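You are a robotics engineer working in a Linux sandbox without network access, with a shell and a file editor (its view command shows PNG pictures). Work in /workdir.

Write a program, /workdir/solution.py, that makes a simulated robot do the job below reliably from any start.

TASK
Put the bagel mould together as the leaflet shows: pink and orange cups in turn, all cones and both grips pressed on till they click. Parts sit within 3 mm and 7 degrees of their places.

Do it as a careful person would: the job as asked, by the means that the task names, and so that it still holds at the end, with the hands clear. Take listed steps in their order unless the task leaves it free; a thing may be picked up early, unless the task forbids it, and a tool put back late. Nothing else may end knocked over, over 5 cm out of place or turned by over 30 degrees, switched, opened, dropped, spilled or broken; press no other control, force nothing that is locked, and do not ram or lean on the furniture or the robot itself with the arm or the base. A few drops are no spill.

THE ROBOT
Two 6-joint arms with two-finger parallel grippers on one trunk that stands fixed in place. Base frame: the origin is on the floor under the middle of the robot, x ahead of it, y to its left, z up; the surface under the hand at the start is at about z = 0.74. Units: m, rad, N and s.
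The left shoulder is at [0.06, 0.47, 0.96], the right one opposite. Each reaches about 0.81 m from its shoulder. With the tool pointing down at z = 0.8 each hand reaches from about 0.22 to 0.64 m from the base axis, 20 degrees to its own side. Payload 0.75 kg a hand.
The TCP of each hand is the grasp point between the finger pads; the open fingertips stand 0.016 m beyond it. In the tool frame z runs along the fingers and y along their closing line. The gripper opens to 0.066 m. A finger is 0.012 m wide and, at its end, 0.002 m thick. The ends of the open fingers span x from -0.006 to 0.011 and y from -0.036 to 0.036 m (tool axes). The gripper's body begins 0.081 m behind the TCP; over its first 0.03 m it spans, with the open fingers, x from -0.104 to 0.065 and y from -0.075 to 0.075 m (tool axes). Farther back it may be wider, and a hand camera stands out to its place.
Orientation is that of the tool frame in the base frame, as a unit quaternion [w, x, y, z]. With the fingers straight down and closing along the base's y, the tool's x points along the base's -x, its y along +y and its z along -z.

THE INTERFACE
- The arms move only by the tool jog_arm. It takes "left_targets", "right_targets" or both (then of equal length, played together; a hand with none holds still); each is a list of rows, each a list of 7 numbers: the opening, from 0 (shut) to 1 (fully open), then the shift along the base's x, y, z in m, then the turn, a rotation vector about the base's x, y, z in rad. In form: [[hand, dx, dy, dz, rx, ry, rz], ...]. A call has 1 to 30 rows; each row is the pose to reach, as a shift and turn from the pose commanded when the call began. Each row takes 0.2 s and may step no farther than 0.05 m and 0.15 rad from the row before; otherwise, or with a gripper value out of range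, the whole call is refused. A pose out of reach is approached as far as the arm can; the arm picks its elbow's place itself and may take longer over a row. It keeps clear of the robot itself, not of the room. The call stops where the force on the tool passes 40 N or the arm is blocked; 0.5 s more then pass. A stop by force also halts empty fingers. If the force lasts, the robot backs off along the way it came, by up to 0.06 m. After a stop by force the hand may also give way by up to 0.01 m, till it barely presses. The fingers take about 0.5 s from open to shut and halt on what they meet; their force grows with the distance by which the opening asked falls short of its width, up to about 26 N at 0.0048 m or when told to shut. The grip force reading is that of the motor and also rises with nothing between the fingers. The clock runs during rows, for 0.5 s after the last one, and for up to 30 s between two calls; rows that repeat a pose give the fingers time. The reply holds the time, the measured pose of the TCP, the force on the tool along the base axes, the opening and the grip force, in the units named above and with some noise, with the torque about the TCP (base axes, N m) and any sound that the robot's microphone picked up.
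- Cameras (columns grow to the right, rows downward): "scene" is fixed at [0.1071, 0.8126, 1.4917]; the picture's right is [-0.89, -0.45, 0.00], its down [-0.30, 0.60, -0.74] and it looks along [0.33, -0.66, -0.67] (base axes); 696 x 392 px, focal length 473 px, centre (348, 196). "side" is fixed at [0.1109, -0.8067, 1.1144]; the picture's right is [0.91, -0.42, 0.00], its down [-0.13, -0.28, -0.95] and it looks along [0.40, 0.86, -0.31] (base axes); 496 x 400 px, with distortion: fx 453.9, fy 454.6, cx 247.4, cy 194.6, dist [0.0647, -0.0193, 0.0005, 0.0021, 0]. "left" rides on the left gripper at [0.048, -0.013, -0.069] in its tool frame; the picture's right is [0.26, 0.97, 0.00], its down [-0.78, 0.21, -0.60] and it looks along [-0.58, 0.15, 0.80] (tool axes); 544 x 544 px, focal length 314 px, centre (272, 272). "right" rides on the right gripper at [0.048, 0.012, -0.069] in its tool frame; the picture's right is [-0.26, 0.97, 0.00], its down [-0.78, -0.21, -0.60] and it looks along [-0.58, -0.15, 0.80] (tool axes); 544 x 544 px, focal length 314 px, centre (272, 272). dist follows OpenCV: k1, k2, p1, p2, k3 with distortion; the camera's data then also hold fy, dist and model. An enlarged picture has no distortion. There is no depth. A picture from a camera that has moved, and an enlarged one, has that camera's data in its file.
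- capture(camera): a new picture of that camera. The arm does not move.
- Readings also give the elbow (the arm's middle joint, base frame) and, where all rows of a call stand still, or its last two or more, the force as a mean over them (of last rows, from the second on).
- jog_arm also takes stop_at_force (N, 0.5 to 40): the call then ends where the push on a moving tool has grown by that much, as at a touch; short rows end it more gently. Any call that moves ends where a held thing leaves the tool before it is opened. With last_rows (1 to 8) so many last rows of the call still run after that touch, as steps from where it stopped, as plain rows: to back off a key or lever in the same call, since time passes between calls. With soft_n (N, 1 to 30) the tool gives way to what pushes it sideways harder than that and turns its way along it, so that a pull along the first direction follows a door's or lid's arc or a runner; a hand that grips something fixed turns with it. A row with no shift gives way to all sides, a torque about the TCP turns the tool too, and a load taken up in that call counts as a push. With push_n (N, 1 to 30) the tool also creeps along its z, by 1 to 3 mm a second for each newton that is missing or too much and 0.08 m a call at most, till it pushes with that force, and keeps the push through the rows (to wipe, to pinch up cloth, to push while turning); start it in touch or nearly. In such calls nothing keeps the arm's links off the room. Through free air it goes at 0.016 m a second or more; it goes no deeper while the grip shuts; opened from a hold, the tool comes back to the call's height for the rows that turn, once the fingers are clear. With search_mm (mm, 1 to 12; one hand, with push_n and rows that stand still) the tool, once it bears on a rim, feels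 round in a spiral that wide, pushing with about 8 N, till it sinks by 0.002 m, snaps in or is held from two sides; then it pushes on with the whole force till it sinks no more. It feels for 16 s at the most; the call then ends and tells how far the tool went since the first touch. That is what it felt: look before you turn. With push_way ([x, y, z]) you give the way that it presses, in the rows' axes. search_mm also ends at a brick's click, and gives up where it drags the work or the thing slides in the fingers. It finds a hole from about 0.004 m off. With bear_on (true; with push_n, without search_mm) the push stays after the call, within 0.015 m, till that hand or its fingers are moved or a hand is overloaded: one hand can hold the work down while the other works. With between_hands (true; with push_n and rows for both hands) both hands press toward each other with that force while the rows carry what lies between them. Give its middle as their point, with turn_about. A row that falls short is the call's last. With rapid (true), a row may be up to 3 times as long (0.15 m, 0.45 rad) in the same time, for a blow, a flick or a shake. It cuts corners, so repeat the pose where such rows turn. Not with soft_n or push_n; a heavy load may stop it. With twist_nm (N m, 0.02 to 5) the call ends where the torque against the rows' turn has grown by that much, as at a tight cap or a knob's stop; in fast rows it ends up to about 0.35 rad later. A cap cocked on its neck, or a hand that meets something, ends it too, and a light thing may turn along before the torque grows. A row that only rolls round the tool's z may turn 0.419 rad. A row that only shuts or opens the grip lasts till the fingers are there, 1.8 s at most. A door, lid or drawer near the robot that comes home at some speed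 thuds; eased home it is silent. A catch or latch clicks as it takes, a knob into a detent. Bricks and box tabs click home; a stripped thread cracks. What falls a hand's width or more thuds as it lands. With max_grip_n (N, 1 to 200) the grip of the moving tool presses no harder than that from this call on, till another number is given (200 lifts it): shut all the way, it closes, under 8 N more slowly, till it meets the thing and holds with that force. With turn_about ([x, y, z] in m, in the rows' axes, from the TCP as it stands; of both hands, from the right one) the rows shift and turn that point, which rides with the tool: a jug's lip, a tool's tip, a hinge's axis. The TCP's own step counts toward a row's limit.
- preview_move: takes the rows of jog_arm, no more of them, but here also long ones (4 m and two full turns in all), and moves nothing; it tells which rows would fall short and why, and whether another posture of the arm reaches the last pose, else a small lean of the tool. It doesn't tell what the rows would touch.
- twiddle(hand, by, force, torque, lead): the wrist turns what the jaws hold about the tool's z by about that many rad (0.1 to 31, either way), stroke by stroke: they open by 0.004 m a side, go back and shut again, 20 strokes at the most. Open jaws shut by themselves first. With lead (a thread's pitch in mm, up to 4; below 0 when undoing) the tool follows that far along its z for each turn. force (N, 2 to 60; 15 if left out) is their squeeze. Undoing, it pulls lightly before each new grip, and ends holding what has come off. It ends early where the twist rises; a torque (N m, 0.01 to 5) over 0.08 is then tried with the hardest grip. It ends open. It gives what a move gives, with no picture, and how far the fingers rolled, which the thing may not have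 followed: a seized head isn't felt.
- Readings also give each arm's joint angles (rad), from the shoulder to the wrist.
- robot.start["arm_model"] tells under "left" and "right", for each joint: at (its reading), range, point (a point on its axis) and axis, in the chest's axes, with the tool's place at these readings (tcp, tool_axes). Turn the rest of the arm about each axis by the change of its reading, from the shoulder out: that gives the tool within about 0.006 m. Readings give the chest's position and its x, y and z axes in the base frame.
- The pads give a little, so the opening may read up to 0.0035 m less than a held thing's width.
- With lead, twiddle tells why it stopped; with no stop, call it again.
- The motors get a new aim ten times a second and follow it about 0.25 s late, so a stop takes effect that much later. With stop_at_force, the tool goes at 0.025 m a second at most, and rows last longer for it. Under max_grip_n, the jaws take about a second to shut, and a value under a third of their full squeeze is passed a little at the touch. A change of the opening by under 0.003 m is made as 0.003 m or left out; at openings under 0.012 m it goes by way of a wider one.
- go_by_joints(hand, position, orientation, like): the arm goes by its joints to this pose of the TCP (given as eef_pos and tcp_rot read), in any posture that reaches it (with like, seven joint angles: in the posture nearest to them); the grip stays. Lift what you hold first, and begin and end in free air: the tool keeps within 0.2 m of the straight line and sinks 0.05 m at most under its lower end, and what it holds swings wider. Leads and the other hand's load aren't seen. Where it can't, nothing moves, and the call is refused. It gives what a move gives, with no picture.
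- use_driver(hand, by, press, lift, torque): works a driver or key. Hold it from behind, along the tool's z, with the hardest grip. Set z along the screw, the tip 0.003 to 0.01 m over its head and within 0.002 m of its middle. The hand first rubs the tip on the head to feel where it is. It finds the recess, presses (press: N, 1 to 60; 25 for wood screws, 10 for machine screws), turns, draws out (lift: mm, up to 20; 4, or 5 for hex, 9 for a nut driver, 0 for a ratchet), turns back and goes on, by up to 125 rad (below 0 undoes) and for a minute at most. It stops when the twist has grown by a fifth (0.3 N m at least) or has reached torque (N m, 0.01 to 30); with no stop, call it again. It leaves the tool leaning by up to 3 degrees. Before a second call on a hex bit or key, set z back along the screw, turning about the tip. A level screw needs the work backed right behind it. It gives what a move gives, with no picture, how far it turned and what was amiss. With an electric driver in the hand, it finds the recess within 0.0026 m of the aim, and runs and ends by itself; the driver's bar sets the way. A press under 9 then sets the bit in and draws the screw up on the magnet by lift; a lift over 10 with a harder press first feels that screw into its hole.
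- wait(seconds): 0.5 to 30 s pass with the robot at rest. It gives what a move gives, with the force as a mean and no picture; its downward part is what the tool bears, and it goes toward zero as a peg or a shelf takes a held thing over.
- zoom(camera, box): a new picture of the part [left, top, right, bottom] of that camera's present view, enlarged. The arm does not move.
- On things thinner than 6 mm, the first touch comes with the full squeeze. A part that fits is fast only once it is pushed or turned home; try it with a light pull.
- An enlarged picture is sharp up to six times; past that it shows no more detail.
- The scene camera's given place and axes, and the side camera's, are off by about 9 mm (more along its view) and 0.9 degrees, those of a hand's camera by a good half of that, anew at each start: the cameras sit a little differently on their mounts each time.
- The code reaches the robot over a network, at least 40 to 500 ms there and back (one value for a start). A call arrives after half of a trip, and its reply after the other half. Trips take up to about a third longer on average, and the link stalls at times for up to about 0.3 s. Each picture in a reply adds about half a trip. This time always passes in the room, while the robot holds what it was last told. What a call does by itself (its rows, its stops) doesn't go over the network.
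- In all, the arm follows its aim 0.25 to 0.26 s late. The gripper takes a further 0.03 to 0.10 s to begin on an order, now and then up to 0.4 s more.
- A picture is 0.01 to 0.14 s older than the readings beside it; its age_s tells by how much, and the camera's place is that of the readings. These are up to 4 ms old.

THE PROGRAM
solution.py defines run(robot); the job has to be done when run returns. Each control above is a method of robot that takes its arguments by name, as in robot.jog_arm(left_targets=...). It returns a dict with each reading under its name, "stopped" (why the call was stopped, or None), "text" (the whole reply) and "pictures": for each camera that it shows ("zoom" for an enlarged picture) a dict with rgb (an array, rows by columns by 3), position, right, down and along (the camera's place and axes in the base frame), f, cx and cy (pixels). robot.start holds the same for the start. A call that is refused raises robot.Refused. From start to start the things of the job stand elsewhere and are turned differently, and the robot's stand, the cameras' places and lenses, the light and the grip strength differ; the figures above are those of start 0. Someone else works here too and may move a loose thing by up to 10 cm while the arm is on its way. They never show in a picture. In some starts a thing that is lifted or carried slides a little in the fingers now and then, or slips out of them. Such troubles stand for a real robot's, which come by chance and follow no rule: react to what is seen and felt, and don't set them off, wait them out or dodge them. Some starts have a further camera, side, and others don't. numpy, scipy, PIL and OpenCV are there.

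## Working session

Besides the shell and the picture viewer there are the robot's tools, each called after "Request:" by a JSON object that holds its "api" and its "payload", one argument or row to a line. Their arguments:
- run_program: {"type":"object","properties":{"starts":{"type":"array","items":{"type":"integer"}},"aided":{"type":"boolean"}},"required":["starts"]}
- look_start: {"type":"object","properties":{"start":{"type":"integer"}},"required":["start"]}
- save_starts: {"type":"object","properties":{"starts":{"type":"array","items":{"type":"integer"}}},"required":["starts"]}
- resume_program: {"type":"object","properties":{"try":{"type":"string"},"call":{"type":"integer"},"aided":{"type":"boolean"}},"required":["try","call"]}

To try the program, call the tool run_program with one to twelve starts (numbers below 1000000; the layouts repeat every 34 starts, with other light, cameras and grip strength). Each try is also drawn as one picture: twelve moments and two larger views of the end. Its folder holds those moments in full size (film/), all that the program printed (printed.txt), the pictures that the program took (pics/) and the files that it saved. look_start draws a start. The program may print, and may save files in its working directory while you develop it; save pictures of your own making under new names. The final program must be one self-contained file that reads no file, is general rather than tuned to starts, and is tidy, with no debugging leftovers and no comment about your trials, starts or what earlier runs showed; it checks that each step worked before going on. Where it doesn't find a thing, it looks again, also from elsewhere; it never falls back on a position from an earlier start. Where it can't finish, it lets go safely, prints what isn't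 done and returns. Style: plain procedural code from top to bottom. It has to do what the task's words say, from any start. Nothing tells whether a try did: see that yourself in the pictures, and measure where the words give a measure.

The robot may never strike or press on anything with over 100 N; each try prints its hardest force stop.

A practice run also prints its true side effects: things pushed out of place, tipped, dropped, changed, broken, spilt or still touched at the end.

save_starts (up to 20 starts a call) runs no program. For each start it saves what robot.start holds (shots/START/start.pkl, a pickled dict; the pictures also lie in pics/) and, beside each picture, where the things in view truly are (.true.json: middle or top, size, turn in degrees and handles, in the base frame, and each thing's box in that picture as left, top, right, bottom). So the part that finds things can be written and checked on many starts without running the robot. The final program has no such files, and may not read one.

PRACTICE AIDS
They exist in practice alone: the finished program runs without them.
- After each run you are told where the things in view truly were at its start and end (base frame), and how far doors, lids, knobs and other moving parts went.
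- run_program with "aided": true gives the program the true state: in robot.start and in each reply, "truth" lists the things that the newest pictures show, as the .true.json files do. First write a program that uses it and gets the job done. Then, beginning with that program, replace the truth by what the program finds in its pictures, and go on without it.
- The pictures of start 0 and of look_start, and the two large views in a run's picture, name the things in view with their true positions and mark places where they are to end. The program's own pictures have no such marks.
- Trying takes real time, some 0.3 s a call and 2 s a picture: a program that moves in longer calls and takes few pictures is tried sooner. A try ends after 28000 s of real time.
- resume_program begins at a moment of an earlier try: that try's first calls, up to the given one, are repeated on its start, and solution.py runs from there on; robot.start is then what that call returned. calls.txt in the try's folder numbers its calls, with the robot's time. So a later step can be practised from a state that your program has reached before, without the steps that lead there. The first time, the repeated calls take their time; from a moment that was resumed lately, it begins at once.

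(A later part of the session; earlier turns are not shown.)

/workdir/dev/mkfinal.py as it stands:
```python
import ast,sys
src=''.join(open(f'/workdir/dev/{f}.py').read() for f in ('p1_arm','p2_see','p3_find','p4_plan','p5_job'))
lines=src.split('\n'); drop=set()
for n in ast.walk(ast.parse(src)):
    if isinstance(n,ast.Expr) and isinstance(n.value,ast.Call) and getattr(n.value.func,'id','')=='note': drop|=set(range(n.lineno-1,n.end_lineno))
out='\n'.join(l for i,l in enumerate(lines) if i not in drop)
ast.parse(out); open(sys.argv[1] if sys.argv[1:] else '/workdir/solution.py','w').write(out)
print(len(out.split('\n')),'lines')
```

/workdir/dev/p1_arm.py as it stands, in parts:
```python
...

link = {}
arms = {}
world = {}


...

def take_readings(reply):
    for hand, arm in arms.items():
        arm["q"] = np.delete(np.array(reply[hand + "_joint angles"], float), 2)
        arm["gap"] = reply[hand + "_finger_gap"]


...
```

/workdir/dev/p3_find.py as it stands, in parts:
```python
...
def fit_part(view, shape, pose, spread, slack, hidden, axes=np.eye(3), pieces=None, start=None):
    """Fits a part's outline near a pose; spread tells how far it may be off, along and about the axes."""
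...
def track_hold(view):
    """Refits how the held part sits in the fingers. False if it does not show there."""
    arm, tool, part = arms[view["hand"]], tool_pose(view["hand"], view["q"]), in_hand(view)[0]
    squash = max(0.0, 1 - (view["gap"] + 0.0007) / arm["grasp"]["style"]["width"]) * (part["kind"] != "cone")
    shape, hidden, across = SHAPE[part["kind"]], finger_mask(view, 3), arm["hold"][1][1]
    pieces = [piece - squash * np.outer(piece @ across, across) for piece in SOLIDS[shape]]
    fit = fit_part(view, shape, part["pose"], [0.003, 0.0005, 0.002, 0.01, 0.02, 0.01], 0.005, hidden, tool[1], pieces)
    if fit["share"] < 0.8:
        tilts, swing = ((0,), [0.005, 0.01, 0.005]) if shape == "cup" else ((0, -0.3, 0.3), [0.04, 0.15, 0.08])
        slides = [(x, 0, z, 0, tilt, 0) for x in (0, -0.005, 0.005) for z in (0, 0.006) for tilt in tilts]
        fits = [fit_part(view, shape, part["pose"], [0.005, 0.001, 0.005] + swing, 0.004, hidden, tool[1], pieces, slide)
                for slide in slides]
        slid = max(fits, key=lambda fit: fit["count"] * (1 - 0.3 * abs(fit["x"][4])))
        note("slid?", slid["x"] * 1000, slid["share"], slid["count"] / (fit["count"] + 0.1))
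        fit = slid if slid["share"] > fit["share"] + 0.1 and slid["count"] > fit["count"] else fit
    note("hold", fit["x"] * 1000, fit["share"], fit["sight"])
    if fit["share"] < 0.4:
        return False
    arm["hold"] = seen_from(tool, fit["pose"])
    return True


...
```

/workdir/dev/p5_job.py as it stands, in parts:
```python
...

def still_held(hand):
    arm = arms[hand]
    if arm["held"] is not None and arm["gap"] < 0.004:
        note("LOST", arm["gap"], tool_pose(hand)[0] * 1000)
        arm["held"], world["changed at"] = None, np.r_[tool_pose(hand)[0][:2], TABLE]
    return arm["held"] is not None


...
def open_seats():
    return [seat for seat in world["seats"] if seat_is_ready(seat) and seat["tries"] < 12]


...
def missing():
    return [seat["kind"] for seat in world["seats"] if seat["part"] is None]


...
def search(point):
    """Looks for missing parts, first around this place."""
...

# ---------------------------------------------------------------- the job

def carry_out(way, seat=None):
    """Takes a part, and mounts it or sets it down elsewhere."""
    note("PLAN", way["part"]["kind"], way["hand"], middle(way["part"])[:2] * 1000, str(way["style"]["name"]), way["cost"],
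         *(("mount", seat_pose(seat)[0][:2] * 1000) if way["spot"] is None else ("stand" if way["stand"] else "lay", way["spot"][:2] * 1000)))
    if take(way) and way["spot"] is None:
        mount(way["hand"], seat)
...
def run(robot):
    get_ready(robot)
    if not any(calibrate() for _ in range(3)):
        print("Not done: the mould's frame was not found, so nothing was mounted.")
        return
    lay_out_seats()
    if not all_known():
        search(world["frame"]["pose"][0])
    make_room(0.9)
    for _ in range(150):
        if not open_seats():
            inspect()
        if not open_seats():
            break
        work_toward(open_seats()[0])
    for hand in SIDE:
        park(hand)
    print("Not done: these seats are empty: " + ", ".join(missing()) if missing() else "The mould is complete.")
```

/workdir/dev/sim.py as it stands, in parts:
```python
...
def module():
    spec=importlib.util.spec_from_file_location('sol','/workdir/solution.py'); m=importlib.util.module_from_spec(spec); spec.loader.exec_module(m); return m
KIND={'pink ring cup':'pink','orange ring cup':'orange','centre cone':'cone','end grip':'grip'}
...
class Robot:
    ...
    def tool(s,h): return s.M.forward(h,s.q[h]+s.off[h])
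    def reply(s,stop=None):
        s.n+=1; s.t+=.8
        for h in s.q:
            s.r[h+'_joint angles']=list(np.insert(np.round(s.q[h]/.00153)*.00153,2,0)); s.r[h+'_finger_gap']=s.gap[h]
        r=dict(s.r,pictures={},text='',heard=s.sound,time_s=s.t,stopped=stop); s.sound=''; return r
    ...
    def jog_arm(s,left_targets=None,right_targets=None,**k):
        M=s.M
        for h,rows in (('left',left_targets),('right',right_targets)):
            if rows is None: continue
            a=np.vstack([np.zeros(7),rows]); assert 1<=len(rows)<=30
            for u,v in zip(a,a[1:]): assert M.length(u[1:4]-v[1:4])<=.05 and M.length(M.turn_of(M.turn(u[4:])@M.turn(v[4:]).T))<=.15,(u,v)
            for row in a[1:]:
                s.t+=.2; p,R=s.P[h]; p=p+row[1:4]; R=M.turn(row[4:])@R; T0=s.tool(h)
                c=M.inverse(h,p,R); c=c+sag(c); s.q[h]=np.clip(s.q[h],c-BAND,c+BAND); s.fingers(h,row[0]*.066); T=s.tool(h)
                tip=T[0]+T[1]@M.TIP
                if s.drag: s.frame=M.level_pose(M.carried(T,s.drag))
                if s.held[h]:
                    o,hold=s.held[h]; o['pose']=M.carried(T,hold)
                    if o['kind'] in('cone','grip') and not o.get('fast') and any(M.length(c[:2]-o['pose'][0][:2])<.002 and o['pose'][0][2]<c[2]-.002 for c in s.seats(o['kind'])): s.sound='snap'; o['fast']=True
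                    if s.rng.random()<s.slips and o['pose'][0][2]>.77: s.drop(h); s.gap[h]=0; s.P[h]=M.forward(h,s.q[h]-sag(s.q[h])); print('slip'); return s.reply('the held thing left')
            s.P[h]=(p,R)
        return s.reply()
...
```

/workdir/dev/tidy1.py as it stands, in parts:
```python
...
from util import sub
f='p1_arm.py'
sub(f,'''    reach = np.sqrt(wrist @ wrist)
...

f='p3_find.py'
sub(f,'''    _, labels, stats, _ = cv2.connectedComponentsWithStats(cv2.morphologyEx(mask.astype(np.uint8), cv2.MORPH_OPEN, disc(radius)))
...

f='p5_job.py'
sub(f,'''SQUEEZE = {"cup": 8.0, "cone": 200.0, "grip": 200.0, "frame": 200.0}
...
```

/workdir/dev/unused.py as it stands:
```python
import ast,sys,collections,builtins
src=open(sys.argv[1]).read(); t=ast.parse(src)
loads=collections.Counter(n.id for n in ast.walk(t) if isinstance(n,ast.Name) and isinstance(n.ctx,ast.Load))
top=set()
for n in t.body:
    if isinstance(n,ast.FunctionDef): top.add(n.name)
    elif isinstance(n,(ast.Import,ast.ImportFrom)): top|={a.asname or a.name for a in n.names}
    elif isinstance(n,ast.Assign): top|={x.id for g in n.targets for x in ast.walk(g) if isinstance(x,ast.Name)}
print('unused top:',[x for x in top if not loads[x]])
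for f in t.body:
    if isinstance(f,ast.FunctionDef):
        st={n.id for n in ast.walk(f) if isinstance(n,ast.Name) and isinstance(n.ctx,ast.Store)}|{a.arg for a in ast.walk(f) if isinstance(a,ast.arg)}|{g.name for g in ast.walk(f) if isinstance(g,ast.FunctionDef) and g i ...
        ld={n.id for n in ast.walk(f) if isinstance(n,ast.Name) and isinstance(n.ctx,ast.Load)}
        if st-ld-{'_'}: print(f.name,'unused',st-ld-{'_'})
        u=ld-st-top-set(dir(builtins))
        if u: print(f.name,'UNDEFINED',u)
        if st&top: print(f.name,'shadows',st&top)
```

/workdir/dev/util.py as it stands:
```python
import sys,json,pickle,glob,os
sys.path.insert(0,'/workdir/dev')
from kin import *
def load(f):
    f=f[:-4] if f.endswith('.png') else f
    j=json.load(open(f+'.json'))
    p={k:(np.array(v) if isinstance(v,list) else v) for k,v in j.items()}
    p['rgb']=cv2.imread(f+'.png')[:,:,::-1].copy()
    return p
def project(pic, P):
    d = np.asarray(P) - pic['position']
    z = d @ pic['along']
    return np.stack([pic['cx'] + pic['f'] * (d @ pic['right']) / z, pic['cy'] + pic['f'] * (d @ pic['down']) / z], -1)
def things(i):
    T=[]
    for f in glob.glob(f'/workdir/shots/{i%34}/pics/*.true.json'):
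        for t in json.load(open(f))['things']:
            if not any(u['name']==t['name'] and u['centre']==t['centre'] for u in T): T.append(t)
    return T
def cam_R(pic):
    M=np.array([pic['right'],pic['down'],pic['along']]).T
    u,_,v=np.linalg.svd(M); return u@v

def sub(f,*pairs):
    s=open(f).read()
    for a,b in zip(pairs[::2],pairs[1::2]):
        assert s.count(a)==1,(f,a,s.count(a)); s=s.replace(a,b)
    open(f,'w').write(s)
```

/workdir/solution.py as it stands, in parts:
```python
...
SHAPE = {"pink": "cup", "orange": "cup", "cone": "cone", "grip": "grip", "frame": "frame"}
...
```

```bash
cd /workdir/dev; python3 - <<'E'
import sys; sys.path.insert(0,'.')
from util import sub
sub('p3_find.py','''        tilts, swing = ((0,), [0.005, 0.01, 0.005]) if shape == "cup" else ((0, -0.3, 0.3), [0.04, 0.15, 0.08])
''','''        tilts, swing = ((0,), [0.005, 0.01, 0.005]) if shape == "cup" else ((0, -0.3, 0.3), [0.04, 0.15, 0.08])
        spread = [0.005, 0.001, 0.005] + swing
''','''        fits = [fit_part(view, shape, part["pose"], [0.005, 0.001, 0.005] + swing, 0.004, hidden, tool[1], pieces, slide)
                for slide in slides]
''','''        fits = [fit_part(view, shape, part["pose"], spread, 0.004, hidden, tool[1], pieces, slide) for slide in slides]
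''')
sub('p1_arm.py','''def take_readings(reply):
''','''def take_readings(reply):
    link["time"] = reply["time_s"]
''','''link = {}
arms = {}
world = {}
''','''# The robot with its clock, each arm's state and calibration, and what has been found on the table.
link = {}
arms = {}
world = {}
''')
sub('p5_job.py','''    for _ in range(150):
        if not open_seats():''','''    while link["time"] < PATIENCE:
        if not open_seats():''','''# ---------------------------------------------------------------- the job

''','''# ---------------------------------------------------------------- the job

# After this many seconds no new step is begun.
PATIENCE = 3600.0


''','''    print("Not done: these seats are empty: " + ", ".join(missing()) if missing() else "The mould is complete.")''','''    if missing():
        print("Not done: these seats are empty: " + ", ".join(missing()) + ".")
    else:
        print("The mould is complete.")''')
E
python3 mkfinal.py; awk 'length($0)>120{print FNR": "$0}' ../solution.py; python3 unused.py ../solution.py; grep -n -E "note\(|force\(|open\(|truth" ../solution.py; OMP_NUM_THREADS=1 python3 equiv.py ../solution.py,ribtest.py 016_start75 & OMP_NUM_THREADS=1 python3 equiv.py ../solution.py,ribtest.py 016_start78; wait; cp ../solution.py bak/final_a.py
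```

```text
1813 lines
unused top: ['run']
The mould is complete.
016_start78 matched 709 of 709 worst 0
The mould is complete.
016_start75 matched 654 of 654 worst 0
```

Request:
{"api": "run_program", "payload": {
  "starts": [100,101,102,103,104,105,106,107,108,109,110,111]
}}

```text
start 100: the program ran to its end; ended at 808 s after 562 calls; force stops 0; side effects: none; picture: runs/017_start100/film.png
truly, at the start (base frame, m): mould frame middle [0.411, 0.033, 0.753], turned -178.0 degrees; pink ring cup middle [0.526, 0.198, 0.754], turned 163.0 degrees; orange ring cup middle [0.464, 0.301, 0.754], turned -89.0 degrees; pink ring cup middle [0.55, 0.439, 0.754], turned -112.0 degrees; orange ring cup middle [0.63, 0.164, 0.754], turned 11.0 degrees; pink ring cup middle [0.345, 0.498, 0.754], turned 61.0 degrees; orange ring cup middle [0.329, 0.191, 0.754], turned 43.0 degrees; centre cone middle [0.394, -0.295, 0.748], turned 150.0 degrees; centre cone middle [0.545, -0.282, 0.748], turned 117.0 degrees; centre cone middle [0.324, -0.416, 0.748], turned 137.0 degrees; centre cone middle [0.61, -0.389, 0.748], turned 90.0 degrees; centre cone middle [0.471, -0.333, 0.748], turned 58.0 degrees; centre cone middle [0.317, -0.287, 0.748], turned -30.0 degrees; end grip middle [0.412, -0.186, 0.748], turned 121.0 degrees; end grip middle [0.506, -0.222, 0.748], turned -115.0 degrees
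truly, at the end (base frame, m): mould frame middle [0.423, 0.03, 0.753], turned -166.0 degrees; pink ring cup middle [0.434, -0.01, 0.757], turned 93.0 degrees; orange ring cup middle [0.413, 0.07, 0.757], turned -129.0 degrees; pink ring cup middle [0.494, 0.091, 0.757], turned 148.0 degrees; orange ring cup middle [0.351, -0.032, 0.757], turned -32.0 degrees; pink ring cup middle [0.33, 0.05, 0.757], turned 5.0 degrees; orange ring cup middle [0.515, 0.01, 0.757], turned -53.0 degrees; centre cone middle [0.494, 0.091, 0.765], turned 10.0 degrees; centre cone middle [0.515, 0.01, 0.765], turned 62.0 degrees; centre cone middle [0.33, 0.05, 0.765], turned 151.0 degrees; centre cone middle [0.351, -0.032, 0.765], turned -43.0 degrees; centre cone middle [0.413, 0.07, 0.765], turned -6.0 degrees; centre cone middle [0.434, -0.01, 0.765], turned 100.0 degrees; end grip middle [0.566, 0.067, 0.765], turned 14.0 degrees; end grip middle [0.279, -0.006, 0.765], turned -166.0 degrees
The mould is complete.

start 101: the program ran to its end; ended at 1001 s after 606 calls; force stops 0; side effects: none; picture: runs/017_start101/film.png
truly, at the start (base frame, m): mould frame middle [0.495, 0.03, 0.753], turned -90.0 degrees; pink ring cup middle [0.316, 0.212, 0.754], turned -80.0 degrees; orange ring cup middle [0.493, 0.261, 0.754], turned 4.0 degrees; pink ring cup middle [0.342, 0.063, 0.754], turned -154.0 degrees; orange ring cup middle [0.581, 0.284, 0.754], turned -4.0 degrees; pink ring cup middle [0.441, 0.364, 0.754], turned -129.0 degrees; orange ring cup middle [0.338, 0.353, 0.754], turned -22.0 degrees; centre cone middle [0.476, -0.181, 0.748], turned -87.0 degrees; centre cone middle [0.339, -0.132, 0.748], turned 39.0 degrees; centre cone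 middle [0.282, -0.238, 0.748], turned 152.0 degrees; centre cone middle [0.634, 0.053, 0.748], turned 108.0 degrees; centre cone middle [0.375, -0.304, 0.748], turned -166.0 degrees; centre cone middle [0.543, -0.366, 0.748], turned -13.0 degrees; end grip middle [0.595, -0.182, 0.748], turned -83.0 degrees; end grip middle [0.407, -0.389, 0.748], turned -115.0 degrees
truly, at the end (base frame, m): mould frame middle [0.493, 0.031, 0.753], turned -90.0 degrees; pink ring cup middle [0.45, 0.115, 0.757], turned -40.0 degrees; orange ring cup middle [0.536, -0.053, 0.757], turned 104.0 degrees; pink ring cup middle [0.452, -0.053, 0.757], turned -161.0 degrees; orange ring cup middle [0.534, 0.116, 0.757], turned -22.0 degrees; pink ring cup middle [0.535, 0.031, 0.757], turned 74.0 degrees; orange ring cup middle [0.451, 0.031, 0.757], turned -112.0 degrees; centre cone middle [0.535, 0.031, 0.765], turned 1.0 degrees; centre cone middle [0.534, 0.116, 0.765], turned -5.0 degrees; centre cone middle [0.45, 0.115, 0.765], turned -78.0 degrees; centre cone middle [0.536, -0.053, 0.765], turned -164.0 degrees; centre cone middle [0.452, -0.053, 0.765], turned 128.0 degrees; centre cone middle [0.451, 0.031, 0.765], turned 76.0 degrees; end grip middle [0.492, 0.179, 0.765], turned 90.0 degrees; end grip middle [0.494, -0.117, 0.765], turned 89.0 degrees
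The mould is complete.

start 102: the program ran to its end; ended at 1072 s after 646 calls; force stops 0; side effects: none; picture: runs/017_start102/film.png
truly, at the start (base frame, m): mould frame middle [0.58, 0.071, 0.753], turned -98.0 degrees; pink ring cup middle [0.322, 0.358, 0.754], turned -102.0 degrees; orange ring cup middle [0.727, 0.446, 0.754], turned 180.0 degrees; pink ring cup middle [0.482, 0.409, 0.754], turned 108.0 degrees; orange ring cup middle [0.611, 0.548, 0.754], turned -124.0 degrees; pink ring cup middle [0.43, 0.316, 0.754], turned 93.0 degrees; orange ring cup middle [0.389, 0.161, 0.754], turned -56.0 degrees; centre cone middle [0.594, -0.199, 0.748], turned 176.0 degrees; centre cone middle [0.437, -0.007, 0.748], turned -77.0 degrees; centre cone middle [0.418, -0.389, 0.748], turned -95.0 degrees; centre cone middle [0.564, -0.294, 0.748], turned 112.0 degrees; centre cone middle [0.533, -0.139, 0.748], turned -27.0 degrees; centre cone middle [0.592, -0.13, 0.748], turned -12.0 degrees; end grip middle [0.36, 0.008, 0.748], turned -5.0 degrees; end grip middle [0.703, -0.28, 0.748], turned 70.0 degrees
truly, at the end (base frame, m): mould frame middle [0.538, 0.073, 0.753], turned -97.0 degrees; pink ring cup middle [0.581, 0.067, 0.757], turned 99.0 degrees; orange ring cup middle [0.497, 0.078, 0.757], turned -178.0 degrees; pink ring cup middle [0.507, 0.161, 0.757], turned 60.0 degrees; orange ring cup middle [0.591, 0.151, 0.757], turned 164.0 degrees; pink ring cup middle [0.485, -0.006, 0.757], turned 25.0 degrees; orange ring cup middle [0.569, -0.015, 0.757], turned -76.0 degrees; centre cone middle [0.581, 0.067, 0.765], turned -78.0 degrees; centre cone middle [0.591, 0.151, 0.765], turned 126.0 degrees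; centre cone middle [0.507, 0.161, 0.765], turned -176.0 degrees; centre cone middle [0.569, -0.015, 0.765], turned 63.0 degrees; centre cone middle [0.497, 0.078, 0.765], turned 149.0 degrees; centre cone middle [0.485, -0.006, 0.765], turned 56.0 degrees; end grip middle [0.519, -0.074, 0.765], turned -98.0 degrees; end grip middle [0.558, 0.219, 0.765], turned 83.0 degrees
The mould is complete.

start 103: the program ran to its end; ended at 1110 s after 617 calls; force stops 0; side effects: none; picture: runs/017_start103/film.png
truly, at the start (base frame, m): mould frame middle [0.481, -0.013, 0.753], turned -87.0 degrees; pink ring cup middle [0.456, 0.462, 0.754], turned 36.0 degrees; orange ring cup middle [0.53, 0.281, 0.754], turned -6.0 degrees; pink ring cup middle [0.424, 0.212, 0.754], turned 3.0 degrees; orange ring cup middle [0.333, 0.118, 0.754], turned -178.0 degrees; pink ring cup middle [0.594, 0.401, 0.754], turned -43.0 degrees; orange ring cup middle [0.324, 0.396, 0.754], turned 163.0 degrees; centre cone middle [0.393, -0.215, 0.748], turned 18.0 degrees; centre cone middle [0.49, -0.365, 0.748], turned 21.0 degrees; centre cone middle [0.285, -0.156, 0.748], turned -138.0 degrees; centre cone middle [0.281, -0.053, 0.748], turned 82.0 degrees; centre cone middle [0.306, 0.003, 0.748], turned 152.0 degrees; centre cone middle [0.354, -0.382, 0.748], turned 113.0 degrees; end grip middle [0.352, -0.271, 0.748], turned 92.0 degrees; end grip middle [0.631, -0.356, 0.748], turned -146.0 degrees
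truly, at the end (base frame, m): mould frame middle [0.476, -0.014, 0.753], turned -88.0 degrees; pink ring cup middle [0.518, -0.012, 0.757], turned -83.0 degrees; orange ring cup middle [0.434, -0.016, 0.757], turned -9.0 degrees; pink ring cup middle [0.431, 0.069, 0.757], turned -21.0 degrees; orange ring cup middle [0.521, -0.096, 0.757], turned 178.0 degrees; pink ring cup middle [0.437, -0.1, 0.757], turned -129.0 degrees; orange ring cup middle [0.515, 0.071, 0.757], turned -77.0 degrees; centre cone middle [0.521, -0.096, 0.765], turned 148.0 degrees; centre cone middle [0.515, 0.071, 0.765], turned -10.0 degrees; centre cone middle [0.431, 0.069, 0.765], turned -50.0 degrees; centre cone middle [0.518, -0.012, 0.765], turned -28.0 degrees; centre cone middle [0.434, -0.016, 0.765], turned -51.0 degrees; centre cone middle [0.437, -0.1, 0.765], turned -26.0 degrees; end grip middle [0.481, -0.162, 0.765], turned 93.0 degrees; end grip middle [0.471, 0.134, 0.765], turned 91.0 degrees
The mould is complete.

start 104: the program ran to its end; ended at 1021 s after 618 calls; force stops 0; side effects: none; picture: runs/017_start104/film.png
truly, at the start (base frame, m): mould frame middle [0.545, 0.062, 0.753], turned 91.0 degrees; pink ring cup middle [0.386, 0.097, 0.754], turned 112.0 degrees; orange ring cup middle [0.478, 0.387, 0.754], turned -173.0 degrees; pink ring cup middle [0.504, 0.284, 0.754], turned -78.0 degrees; orange ring cup middle [0.385, 0.291, 0.754], turned -164.0 degrees; pink ring cup middle [0.67, 0.453, 0.754], turned 83.0 degrees; orange ring cup middle [0.336, 0.389, 0.754], turned 172.0 degrees; centre cone middle [0.343, -0.262, 0.748], turned -108.0 degrees; centre cone middle [0.605, -0.252, 0.748], turned -172.0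 degrees; centre cone middle [0.299, -0.166, 0.748], turned -32.0 degrees; centre cone middle [0.352, -0.01, 0.748], turned -118.0 degrees; centre cone middle [0.489, -0.228, 0.748], turned -117.0 degrees; centre cone middle [0.362, -0.085, 0.748], turned 114.0 degrees; end grip middle [0.431, -0.141, 0.748], turned -55.0 degrees; end grip middle [0.685, -0.172, 0.748], turned -103.0 degrees
truly, at the end (base frame, m): mould frame middle [0.546, 0.061, 0.753], turned 92.0 degrees; pink ring cup middle [0.501, 0.144, 0.757], turned 111.0 degrees; orange ring cup middle [0.591, -0.022, 0.757], turned 89.0 degrees; pink ring cup middle [0.589, 0.062, 0.757], turned -142.0 degrees; orange ring cup middle [0.587, 0.146, 0.757], turned 149.0 degrees; pink ring cup middle [0.507, -0.023, 0.757], turned 25.0 degrees; orange ring cup middle [0.504, 0.06, 0.757], turned 88.0 degrees; centre cone middle [0.504, 0.06, 0.765], turned -142.0 degrees; centre cone middle [0.587, 0.146, 0.765], turned -73.0 degrees; centre cone middle [0.589, 0.062, 0.765], turned 46.0 degrees; centre cone middle [0.501, 0.144, 0.765], turned -98.0 degrees; centre cone middle [0.507, -0.023, 0.765], turned 103.0 degrees; centre cone middle [0.591, -0.022, 0.765], turned 29.0 degrees; end grip middle [0.551, -0.087, 0.765], turned 91.0 degrees; end grip middle [0.542, 0.209, 0.765], turned -88.0 degrees
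The mould is complete.

start 105: the program ran to its end; ended at 1049 s after 618 calls; force stops 0; side effects: none; picture: runs/017_start105/film.png
truly, at the start (base frame, m): mould frame middle [0.481, 0.082, 0.753], turned 178.0 degrees; pink ring cup middle [0.33, 0.279, 0.754], turned 141.0 degrees; orange ring cup middle [0.617, 0.429, 0.754], turned 101.0 degrees; pink ring cup middle [0.448, 0.318, 0.754], turned -118.0 degrees; orange ring cup middle [0.459, 0.525, 0.754], turned 72.0 degrees; pink ring cup middle [0.614, 0.561, 0.754], turned 59.0 degrees; orange ring cup middle [0.359, 0.508, 0.754], turned 161.0 degrees; centre cone middle [0.362, -0.123, 0.748], turned -32.0 degrees; centre cone middle [0.549, -0.089, 0.748], turned 71.0 degrees; centre cone middle [0.31, -0.06, 0.748], turned -161.0 degrees; centre cone middle [0.282, 0.003, 0.748], turned 7.0 degrees; centre cone middle [0.427, -0.141, 0.748], turned -157.0 degrees; centre cone middle [0.497, -0.167, 0.748], turned 72.0 degrees; end grip middle [0.489, -0.084, 0.748], turned -13.0 degrees; end grip middle [0.303, -0.225, 0.748], turned -146.0 degrees
truly, at the end (base frame, m): mould frame middle [0.466, 0.112, 0.753], turned -171.0 degrees; pink ring cup middle [0.389, 0.059, 0.757], turned 93.0 degrees; orange ring cup middle [0.542, 0.167, 0.757], turned 51.0 degrees; pink ring cup middle [0.555, 0.083, 0.757], turned 130.0 degrees; orange ring cup middle [0.473, 0.071, 0.757], turned 0.0 degrees; pink ring cup middle [0.458, 0.154, 0.757], turned -25.0 degrees; orange ring cup middle [0.375, 0.142, 0.757], turned 160.0 degrees; centre cone middle [0.458, 0.154, 0.765], turned -180.0 degrees; centre cone middle [0.389, 0.059, 0.765], turned -40.0 degrees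; centre cone middle [0.473, 0.071, 0.765], turned 10.0 degrees; centre cone middle [0.542, 0.167, 0.765], turned -139.0 degrees; centre cone middle [0.555, 0.083, 0.765], turned -164.0 degrees; centre cone middle [0.375, 0.142, 0.765], turned -59.0 degrees; end grip middle [0.612, 0.135, 0.765], turned 10.0 degrees; end grip middle [0.319, 0.09, 0.765], turned -171.0 degrees; pumpkin seed jar middle [0.455, -0.83, 0.778], turned -80.0 degrees
The mould is complete.

start 106: the program ran to its end; ended at 995 s after 627 calls; force stops 0; side effects: none; picture: runs/017_start106/film.png
truly, at the start (base frame, m): mould frame middle [0.415, 0.055, 0.753], turned 98.0 degrees; pink ring cup middle [0.401, 0.35, 0.754], turned -117.0 degrees; orange ring cup middle [0.597, 0.121, 0.754], turned 151.0 degrees; pink ring cup middle [0.339, 0.472, 0.754], turned -112.0 degrees; orange ring cup middle [0.641, 0.414, 0.754], turned 82.0 degrees; pink ring cup middle [0.617, 0.25, 0.754], turned -83.0 degrees; orange ring cup middle [0.289, 0.352, 0.754], turned -14.0 degrees; centre cone middle [0.324, -0.241, 0.748], turned 32.0 degrees; centre cone middle [0.512, -0.178, 0.748], turned -162.0 degrees; centre cone middle [0.431, -0.375, 0.748], turned 40.0 degrees; centre cone middle [0.286, -0.318, 0.748], turned 133.0 degrees; centre cone middle [0.554, -0.395, 0.748], turned -8.0 degrees; centre cone middle [0.555, -0.067, 0.748], turned 108.0 degrees; end grip middle [0.539, -0.281, 0.748], turned 173.0 degrees; end grip middle [0.409, -0.272, 0.748], turned 73.0 degrees
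truly, at the end (base frame, m): mould frame middle [0.362, 0.104, 0.753], turned 97.0 degrees; pink ring cup middle [0.331, 0.016, 0.757], turned 164.0 degrees; orange ring cup middle [0.32, 0.1, 0.757], turned -140.0 degrees; pink ring cup middle [0.404, 0.109, 0.757], turned 140.0 degrees; orange ring cup middle [0.393, 0.194, 0.757], turned 78.0 degrees; pink ring cup middle [0.309, 0.183, 0.757], turned -46.0 degrees; orange ring cup middle [0.414, 0.025, 0.757], turned -100.0 degrees; centre cone middle [0.393, 0.194, 0.765], turned -68.0 degrees; centre cone middle [0.404, 0.109, 0.765], turned -24.0 degrees; centre cone middle [0.331, 0.016, 0.765], turned -9.0 degrees; centre cone middle [0.309, 0.183, 0.765], turned -50.0 degrees; centre cone middle [0.32, 0.1, 0.765], turned -13.0 degrees; centre cone middle [0.414, 0.025, 0.765], turned 162.0 degrees; end grip middle [0.344, 0.251, 0.765], turned -84.0 degrees; end grip middle [0.379, -0.042, 0.765], turned 97.0 degrees
The mould is complete.

start 107: the program ran to its end; ended at 1146 s after 684 calls; force stops 0; side effects: none; picture: runs/017_start107/film.png
truly, at the start (base frame, m): mould frame middle [0.515, -0.036, 0.753], turned 101.0 degrees; pink ring cup middle [0.329, 0.395, 0.754], turned 153.0 degrees; orange ring cup middle [0.503, 0.426, 0.754], turned 161.0 degrees; pink ring cup middle [0.406, 0.24, 0.754], turned 134.0 degrees; orange ring cup middle [0.303, 0.266, 0.754], turned 99.0 degrees; pink ring cup middle [0.58, 0.24, 0.754], turned 120.0 degrees; orange ring cup middle [0.325, 0.129, 0.754], turned 153.0 degrees; centre cone middle [0.471, -0.504, 0.748], turned -125.0 degrees; centre cone middle [0.3, -0.499, 0.748], turned -51.0 degrees; centre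 cone middle [0.641, -0.241, 0.748], turned -175.0 degrees; centre cone middle [0.371, -0.349, 0.748], turned 112.0 degrees; centre cone middle [0.31, -0.268, 0.748], turned 59.0 degrees; centre cone middle [0.435, -0.314, 0.748], turned 60.0 degrees; end grip middle [0.344, -0.087, 0.748], turned 149.0 degrees; end grip middle [0.572, -0.353, 0.748], turned 96.0 degrees
truly, at the end (base frame, m): mould frame middle [0.51, -0.039, 0.753], turned 100.0 degrees; pink ring cup middle [0.552, -0.032, 0.757], turned -147.0 degrees; orange ring cup middle [0.468, -0.047, 0.757], turned 155.0 degrees; pink ring cup middle [0.483, -0.13, 0.757], turned 127.0 degrees; orange ring cup middle [0.537, 0.05, 0.757], turned -168.0 degrees; pink ring cup middle [0.453, 0.036, 0.757], turned 115.0 degrees; orange ring cup middle [0.566, -0.115, 0.757], turned 126.0 degrees; centre cone middle [0.468, -0.047, 0.765], turned 101.0 degrees; centre cone middle [0.453, 0.036, 0.765], turned 176.0 degrees; centre cone middle [0.566, -0.115, 0.765], turned 15.0 degrees; centre cone middle [0.483, -0.13, 0.765], turned -44.0 degrees; centre cone middle [0.537, 0.05, 0.765], turned 11.0 degrees; centre cone middle [0.552, -0.032, 0.765], turned -26.0 degrees; end grip middle [0.535, -0.185, 0.765], turned 100.0 degrees; end grip middle [0.484, 0.107, 0.765], turned -79.0 degrees
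The mould is complete.

start 108: the program ran to its end; ended at 893 s after 597 calls; force stops 0; side effects: none; picture: runs/017_start108/film.png
truly, at the start (base frame, m): mould frame middle [0.495, -0.07, 0.753], turned -90.0 degrees; pink ring cup middle [0.323, 0.176, 0.754], turned -25.0 degrees; orange ring cup middle [0.531, 0.184, 0.754], turned 179.0 degrees; pink ring cup middle [0.435, 0.156, 0.754], turned -15.0 degrees; orange ring cup middle [0.324, 0.046, 0.754], turned -158.0 degrees; pink ring cup middle [0.682, 0.267, 0.754], turned 92.0 degrees; orange ring cup middle [0.338, 0.347, 0.754], turned -52.0 degrees; centre cone middle [0.484, -0.494, 0.748], turned -153.0 degrees; centre cone middle [0.63, -0.482, 0.748], turned -98.0 degrees; centre cone middle [0.409, -0.314, 0.748], turned 18.0 degrees; centre cone middle [0.563, -0.28, 0.748], turned -2.0 degrees; centre cone middle [0.297, -0.1, 0.748], turned -3.0 degrees; centre cone middle [0.326, -0.286, 0.748], turned -107.0 degrees; end grip middle [0.35, -0.173, 0.748], turned -78.0 degrees; end grip middle [0.481, -0.412, 0.748], turned 100.0 degrees
truly, at the end (base frame, m): mould frame middle [0.498, -0.067, 0.753], turned -90.0 degrees; pink ring cup middle [0.54, -0.066, 0.757], turned -35.0 degrees; orange ring cup middle [0.456, -0.066, 0.757], turned -150.0 degrees; pink ring cup middle [0.455, 0.017, 0.757], turned 54.0 degrees; orange ring cup middle [0.54, -0.15, 0.757], turned 174.0 degrees; pink ring cup middle [0.457, -0.15, 0.757], turned 26.0 degrees; orange ring cup middle [0.54, 0.018, 0.757], turned 50.0 degrees; centre cone middle [0.455, 0.017, 0.765], turned -11.0 degrees; centre cone middle [0.456, -0.066, 0.765], turned 150.0 degrees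; centre cone middle [0.54, -0.066, 0.765], turned 87.0 degrees; centre cone middle [0.457, -0.15, 0.765], turned -18.0 degrees; centre cone middle [0.54, 0.018, 0.765], turned 30.0 degrees; centre cone middle [0.54, -0.15, 0.765], turned 128.0 degrees; end grip middle [0.499, -0.215, 0.765], turned -89.0 degrees; end grip middle [0.497, 0.081, 0.765], turned 91.0 degrees
The mould is complete.

start 109: the program ran to its end; ended at 926 s after 623 calls; force stops 0; side effects: none; picture: runs/017_start109/film.png
truly, at the start (base frame, m): mould frame middle [0.529, 0.092, 0.753], turned -91.0 degrees; pink ring cup middle [0.337, 0.227, 0.754], turned -129.0 degrees; orange ring cup middle [0.483, 0.304, 0.754], turned -175.0 degrees; pink ring cup middle [0.663, 0.446, 0.754], turned -95.0 degrees; orange ring cup middle [0.338, 0.083, 0.754], turned -113.0 degrees; pink ring cup middle [0.301, 0.438, 0.754], turned -57.0 degrees; orange ring cup middle [0.551, 0.418, 0.754], turned -145.0 degrees; centre cone middle [0.68, -0.185, 0.748], turned 44.0 degrees; centre cone middle [0.523, -0.11, 0.748], turned -118.0 degrees; centre cone middle [0.34, -0.278, 0.748], turned 91.0 degrees; centre cone middle [0.337, -0.144, 0.748], turned -136.0 degrees; centre cone middle [0.336, -0.041, 0.748], turned -126.0 degrees; centre cone middle [0.43, -0.239, 0.748], turned -174.0 degrees; end grip middle [0.54, -0.228, 0.748], turned 42.0 degrees; end grip middle [0.666, -0.3, 0.748], turned 20.0 degrees
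truly, at the end (base frame, m): mould frame middle [0.527, 0.09, 0.753], turned -92.0 degrees; pink ring cup middle [0.488, 0.176, 0.757], turned -106.0 degrees; orange ring cup middle [0.485, 0.091, 0.757], turned -175.0 degrees; pink ring cup middle [0.482, 0.008, 0.757], turned -139.0 degrees; orange ring cup middle [0.573, 0.173, 0.757], turned -69.0 degrees; pink ring cup middle [0.569, 0.09, 0.757], turned 2.0 degrees; orange ring cup middle [0.567, 0.004, 0.757], turned -143.0 degrees; centre cone middle [0.482, 0.008, 0.765], turned 52.0 degrees; centre cone middle [0.573, 0.173, 0.765], turned -72.0 degrees; centre cone middle [0.567, 0.004, 0.765], turned 4.0 degrees; centre cone middle [0.485, 0.091, 0.765], turned -14.0 degrees; centre cone middle [0.488, 0.176, 0.765], turned 23.0 degrees; centre cone middle [0.569, 0.09, 0.765], turned 166.0 degrees; end grip middle [0.532, 0.238, 0.765], turned 87.0 degrees; end grip middle [0.523, -0.058, 0.765], turned 88.0 degrees
The mould is complete.

start 110: the program ran to its end; ended at 942 s after 619 calls; force stops 0; side effects: none; picture: runs/017_start110/film.png
truly, at the start (base frame, m): mould frame middle [0.518, 0.038, 0.753], turned -87.0 degrees; pink ring cup middle [0.402, 0.31, 0.754], turned -100.0 degrees; orange ring cup middle [0.507, 0.271, 0.754], turned 100.0 degrees; pink ring cup middle [0.628, 0.301, 0.754], turned 70.0 degrees; orange ring cup middle [0.442, 0.435, 0.754], turned -19.0 degrees; pink ring cup middle [0.315, 0.373, 0.754], turned 90.0 degrees; orange ring cup middle [0.309, 0.206, 0.754], turned -130.0 degrees; centre cone middle [0.374, 0.048, 0.748], turned 131.0 degrees; centre cone middle [0.438, -0.244, 0.748], turned 178.0 degrees; centre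 cone middle [0.612, -0.187, 0.748], turned 26.0 degrees; centre cone middle [0.386, -0.406, 0.748], turned 53.0 degrees; centre cone middle [0.286, -0.269, 0.748], turned -12.0 degrees; centre cone middle [0.309, -0.201, 0.748], turned 74.0 degrees; end grip middle [0.601, -0.262, 0.748], turned -149.0 degrees; end grip middle [0.392, -0.096, 0.748], turned 3.0 degrees
truly, at the end (base frame, m): mould frame middle [0.518, 0.041, 0.753], turned -87.0 degrees; pink ring cup middle [0.471, 0.123, 0.757], turned -89.0 degrees; orange ring cup middle [0.476, 0.04, 0.757], turned 42.0 degrees; pink ring cup middle [0.48, -0.044, 0.757], turned 58.0 degrees; orange ring cup middle [0.555, 0.126, 0.757], turned -148.0 degrees; pink ring cup middle [0.561, 0.042, 0.757], turned 143.0 degrees; orange ring cup middle [0.564, -0.04, 0.757], turned -147.0 degrees; centre cone middle [0.476, 0.04, 0.765], turned -23.0 degrees; centre cone middle [0.564, -0.04, 0.765], turned 36.0 degrees; centre cone middle [0.471, 0.123, 0.765], turned -34.0 degrees; centre cone middle [0.48, -0.044, 0.765], turned -10.0 degrees; centre cone middle [0.555, 0.126, 0.765], turned -176.0 degrees; centre cone middle [0.561, 0.042, 0.765], turned -8.0 degrees; end grip middle [0.511, 0.189, 0.765], turned -87.0 degrees; end grip middle [0.525, -0.107, 0.765], turned -87.0 degrees
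The mould is complete.

start 111: the program ran to its end; ended at 1157 s after 679 calls; force stops 0; side effects: none; picture: runs/017_start111/film.png
truly, at the start (base frame, m): mould frame middle [0.56, 0.015, 0.753], turned 94.0 degrees; pink ring cup middle [0.306, 0.212, 0.754], turned -17.0 degrees; orange ring cup middle [0.564, 0.266, 0.754], turned -84.0 degrees; pink ring cup middle [0.476, 0.24, 0.754], turned 77.0 degrees; orange ring cup middle [0.309, 0.013, 0.754], turned 162.0 degrees; pink ring cup middle [0.45, 0.361, 0.754], turned -91.0 degrees; orange ring cup middle [0.331, 0.368, 0.754], turned -87.0 degrees; centre cone middle [0.416, 0.1, 0.748], turned -51.0 degrees; centre cone middle [0.408, 0.027, 0.748], turned -122.0 degrees; centre cone middle [0.622, -0.301, 0.748], turned -50.0 degrees; centre cone middle [0.495, -0.249, 0.748], turned -57.0 degrees; centre cone middle [0.434, -0.333, 0.748], turned -102.0 degrees; centre cone middle [0.345, -0.272, 0.748], turned 31.0 degrees; end grip middle [0.31, -0.192, 0.748], turned -28.0 degrees; end grip middle [0.544, -0.396, 0.748], turned -170.0 degrees
truly, at the end (base frame, m): mould frame middle [0.55, -0.011, 0.753], turned 84.0 degrees; pink ring cup middle [0.592, -0.015, 0.757], turned 64.0 degrees; orange ring cup middle [0.508, -0.007, 0.757], turned -77.0 degrees; pink ring cup middle [0.501, -0.09, 0.757], turned 118.0 degrees; orange ring cup middle [0.582, -0.099, 0.757], turned 66.0 degrees; pink ring cup middle [0.517, 0.077, 0.757], turned -71.0 degrees; orange ring cup middle [0.602, 0.068, 0.757], turned -22.0 degrees; centre cone middle [0.517, 0.077, 0.765], turned -14.0 degrees; centre cone middle [0.501, -0.09, 0.765], turned 133.0 degrees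; centre cone middle [0.508, -0.007, 0.765], turned 39.0 degrees; centre cone middle [0.582, -0.099, 0.765], turned 72.0 degrees; centre cone middle [0.592, -0.015, 0.765], turned 31.0 degrees; centre cone middle [0.602, 0.068, 0.765], turned -1.0 degrees; end grip middle [0.535, -0.158, 0.765], turned 84.0 degrees; end grip middle [0.566, 0.136, 0.765], turned -94.0 degrees
The mould is complete.
```

```bash
cd /workdir; cmp solution.py dev/bak/final_a.py && echo same; ls runs/017_start100; head -12 runs/017_start100/calls.txt | cut -c1-260; grep -il -E "snap|heard|left the" runs/017_start100/*.txt; ls runs/017_start100/film | head -30; ls runs/017_start100/pics | tail -5
```

```text
same
calls.txt
film
film.png
pics
printed.txt
solution.py
1 3.2 s jog_arm
2 7.3 s jog_arm
3 7.4 s capture
4 11.0 s jog_arm
5 14.6 s jog_arm
6 14.6 s capture
7 17.6 s jog_arm
8 17.6 s capture
9 22.6 s jog_arm
10 27.4 s jog_arm
11 27.4 s capture
12 31.0 s jog_arm
00_0s.png
01_31s.png
02_78s.png
03_106s.png
04_143s.png
05_202s.png
06_255s.png
07_349s.png
08_435s.png
09_538s.png
10_738s.png
11_808s.png
605_left.png
608_left.json
608_left.png
610_left.json
610_left.png
```

View /workdir/runs/017_start106/film.png

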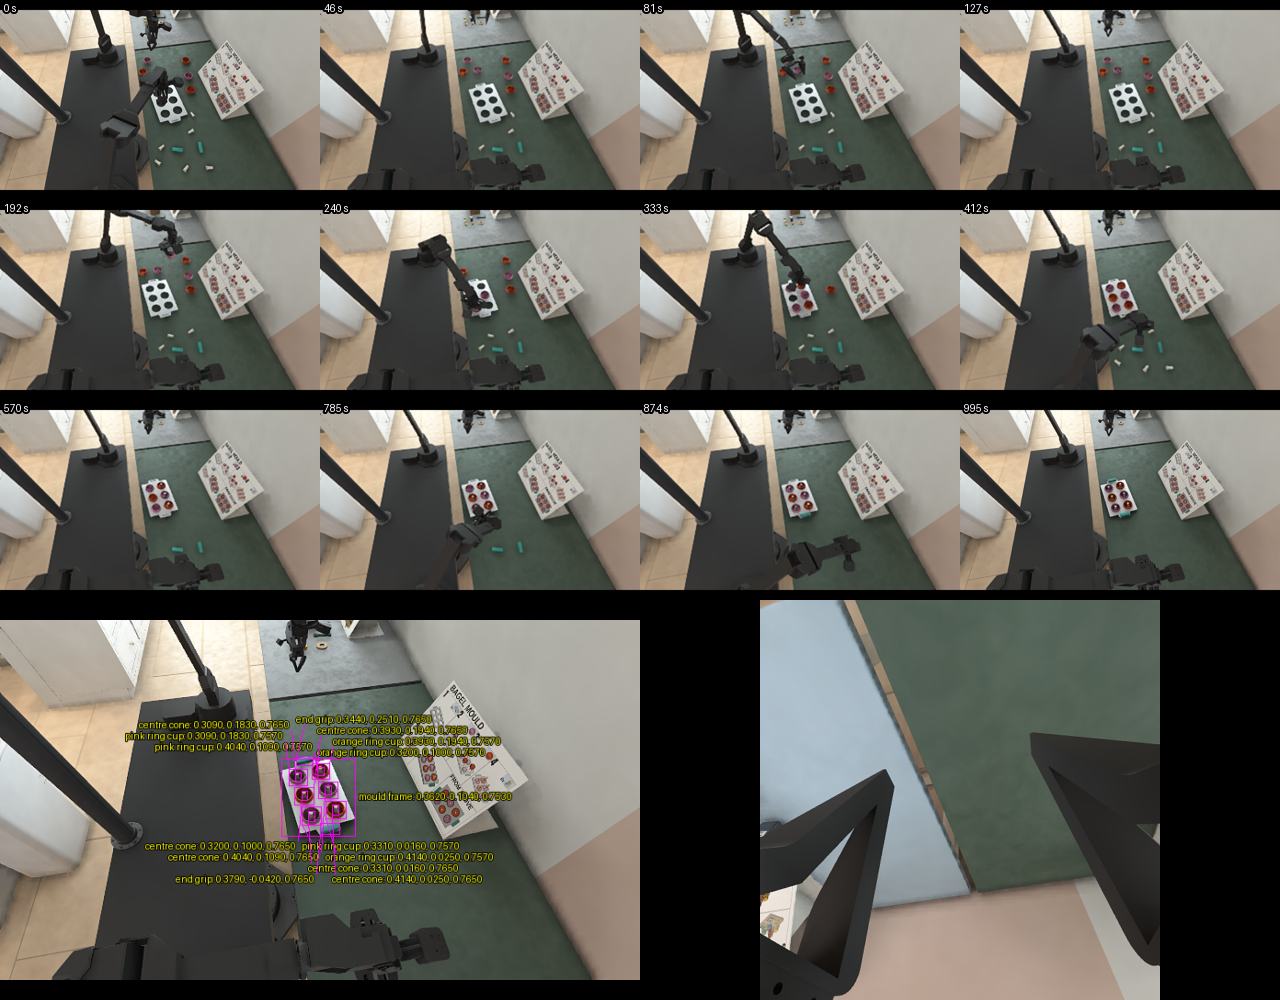

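```bash
cd /workdir/dev; python3 - <<'E'
import sys; sys.path.insert(0,'.')
from util import sub
sub('p5_job.py','''def still_held(hand):
    arm = arms[hand]
    if arm["held"] is not None and arm["gap"] < 0.004:
''','''def still_held(hand):
    """Whether the fingers hold their part; where one was lost is kept for the search."""
    arm = arms[hand]
    if arm["held"] is not None and arm["gap"] < 0.004:
        print(f"A {SHAPE[arm['held']['kind']]} slipped out of the fingers and has to be found again.")
''')
E
python3 mkfinal.py; diff ../solution.py bak/final_a.py; python3 unused.py ../solution.py; cp ../solution.py bak/final_b.py; SLIP=0.004 timeout 550 python3 sim.py 3 2>&1 | tail -8
```

```text
1815 lines
1406d1405
<     """Whether the fingers hold their part; where one was lost is kept for the search."""
1409d1407
<         print(f"A {SHAPE[arm['held']['kind']]} slipped out of the fingers and has to be found again.")
unused top: ['run']
slip
A cone slipped out of the fingers and has to be found again.
slip
A cone slipped out of the fingers and has to be found again.
slip
A grip slipped out of the fingers and has to be found again.
Not done: these seats are empty: cone, grip.
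3 calls 1044 sim 2043 in 13 fast 6 of 14
```

```bash
cd /workdir/dev; cat p1_arm.py p2_see.py p3_find.py p4_plan.py p5_job.py notes.py > /tmp/dev_sol.py; sed -i "s#'/workdir/solution.py'#os.environ.get('SOL','/workdir/solution.py')#" sim.py; sed -i "s#print('slip'); #print('slip',o['kind'],np.round(o['pose'][0],3),'frame',np.round(s.frame[0],3),'in',o.get('in')); #" sim.py; SOL=/tmp/dev_sol.py SLIP=0.004 timeout 560 python3 sim.py 3 2>&1 | tail -8; grep -E "PLAN|LOST|NO WAY|SEARCH|INSPECT|EMPTY|NOT SEEN|CHANGED|FAILED|ANYHOW" /tmp/mock/3/notes.txt | cut -c1-120 | tail -62
```

```text
slip cone [ 0.372 -0.128  0.751] frame [0.464 0.112 0.756] in False
A cone slipped out of the fingers and has to be found again.
slip cone [0.374 0.137 0.745] frame [0.464 0.112 0.756] in True
A cone slipped out of the fingers and has to be found again.
slip grip [0.573 0.101 0.74 ] frame [0.464 0.112 0.756] in False
A grip slipped out of the fingers and has to be found again.
Not done: these seats are empty: cone, grip.
3 calls 1044 sim 2043 in 13 fast 6 of 14
0/0s INSPECT
0/0s PLAN pink left [447.0 318.1] (0.058, 0.45, 0.0) 0.16 mount [553.7 87.1]
0/0s LOST 0 [452.8 314.6 826.8]
0/0s SEARCH [452.8 314.6 740.0]
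0/0s PLAN pink left [445.1 318.9] (0.058, 0.45, 0.0) 0.17 mount [553.9 87.4]
0/0s PLAN pink left [612.4 560.9] (0.058, 0.25, 0.0) 0.05 mount [455.6 153.4]
0/0s PLAN pink left [329.2 278.8] (0.058, 0.25, 0.0) 0.06 mount [389.3 55.5]
0/0s PLAN orange left [615.6 429.7] (0.058, 0.25, 0.0) 0.05 mount [537.5 169.6]
0/0s PLAN orange left [457.7 523.6] (0.058, 0.25, 0.0) 0.04 mount [471.4 71.3]
0/0s LOST 0 [454.8 518.4 814.1]
0/0s SEARCH [454.8 518.4 740.0]
0/0s PLAN orange left [455.1 524.1] (0.058, 0.25, 0.0) 0.09 mount [471.4 71.3]
0/0s PLAN orange left [358.8 506.8] (0.058, 0.25, 0.0) 0.07 mount [373.8 137.4]
0/0s PLAN cone left [282.6 3.3] (0.0135, 0.6, 0.0) 1.92 stand [480.0 280.0]
0/0s PLAN cone left [480.0 280.0] (0.0135, 0.25, 0.0) 0.09 mount [537.7 169.8]
0/0s PLAN cone right [426.7 -140.0] (0.0135, 0.7, -0.22) 3.29 stand [360.0 -40.0]
0/0s PLAN cone left [360.0 -40.0] (0.0135, 0.45, 0.0) 0.23 mount [553.9 87.4]
0/0s PLAN cone right [361.9 -121.7] (0.0135, 0.6, 0.0) 1.38 stand [360.0 -40.0]
0/0s LOST 0.00 [393.9 -77.1 823.7]
0/0s SEARCH [393.9 -77.1 740.0]
0/0s PLAN cone left [356.8 -39.5] (0.0135, 0.25, 0.0) 0.13 mount [455.7 153.3]
0/0s PLAN cone right [310.7 -60.7] (0.0135, 0.25, 0.0) 3.28 lay [380.0 -160.0]
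0/0s LOST 0 [373.1 -148.3 812.4]
0/0s SEARCH [373.1 -148.3 740.0]
0/0s PLAN cone right [372.4 -143.2] (0.0135, 0.7, 0.0) 1.16 stand [300.0 0.0]
0/0s PLAN cone left [300.0 0.0] (0.0135, 0.25, 0.0) 0.12 mount [471.6 71.4]
0/0s PLAN cone right [494.4 -166.3] (0.0135, 0.25, 0.0) 3.33 lay [360.0 -140.0]
0/0s PLAN cone right [360.4 -139.8] (0.0135, 0.7, 0.0) 1.12 stand [300.0 0.0]
0/0s PLAN cone left [300.0 0.0] (0.0135, 0.25, 0.0) 0.09 mount [373.8 137.5]
0/0s LOST 0 [380.0 138.0 832.3]
0/0s SEARCH [380.0 138.0 740.0]
0/0s PLAN cone right [546.8 -85.4] (0.0135, 0.5, 0.0) 3.55 lay [420.0 -160.0]
0/0s PLAN cone right [419.1 -160.7] (0.0135, 0.7, 0.0) 1.17 stand [300.0 0.0]
0/0s PLAN cone left [300.0 0.0] (0.0135, 0.25, 0.0) 0.09 mount [373.4 137.7]
0/0s PLAN cone left [500.0 280.0] (0.0135, 0.0, 0.0) 0.07 mount [373.7 137.4]
0/0s NO WAY cone 0
0/0s SEARCH [463.8 112.7 755.1]
0/0s NO WAY cone 0
0/0s SEARCH [463.4 111.5 756.0]
0/0s NO WAY cone 0
0/0s SEARCH [463.6 111.5 756.0]
0/0s NO WAY cone 0
0/0s SEARCH [463.6 112.6 756.0]
0/0s PLAN grip right [304.0 -222.4] (0.02, 0.45, 0.0) 1.32 mount [318.6 83.0]
0/0s PLAN grip right [487.6 -83.9] (0.02, 0.25, 0.0) 1.62 stand [380.0 -80.0]
0/0s PLAN grip left [380.2 -80.1] (0.02, 0.62, 0.0) 1.56 mount [608.4 140.3]
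0/0s LOST 0 [571.1 109.9 848.8]
0/0s SEARCH [571.1 109.9 740.0]
0/0s NO WAY grip 0
0/0s SEARCH [463.6 112.5 756.0]
0/0s NO WAY grip 0
0/0s SEARCH [463.6 112.6 756.0]
0/0s NO WAY grip 0
0/0s SEARCH [463.4 112.4 756.0]
0/0s NO WAY grip 0
0/0s SEARCH [463.6 112.5 756.0]
0/0s INSPECT
```

```bash
cd /workdir; cmp solution.py dev/bak/final_b.py && echo "solution.py is the clean build"
```

```text
solution.py is the clean build
```

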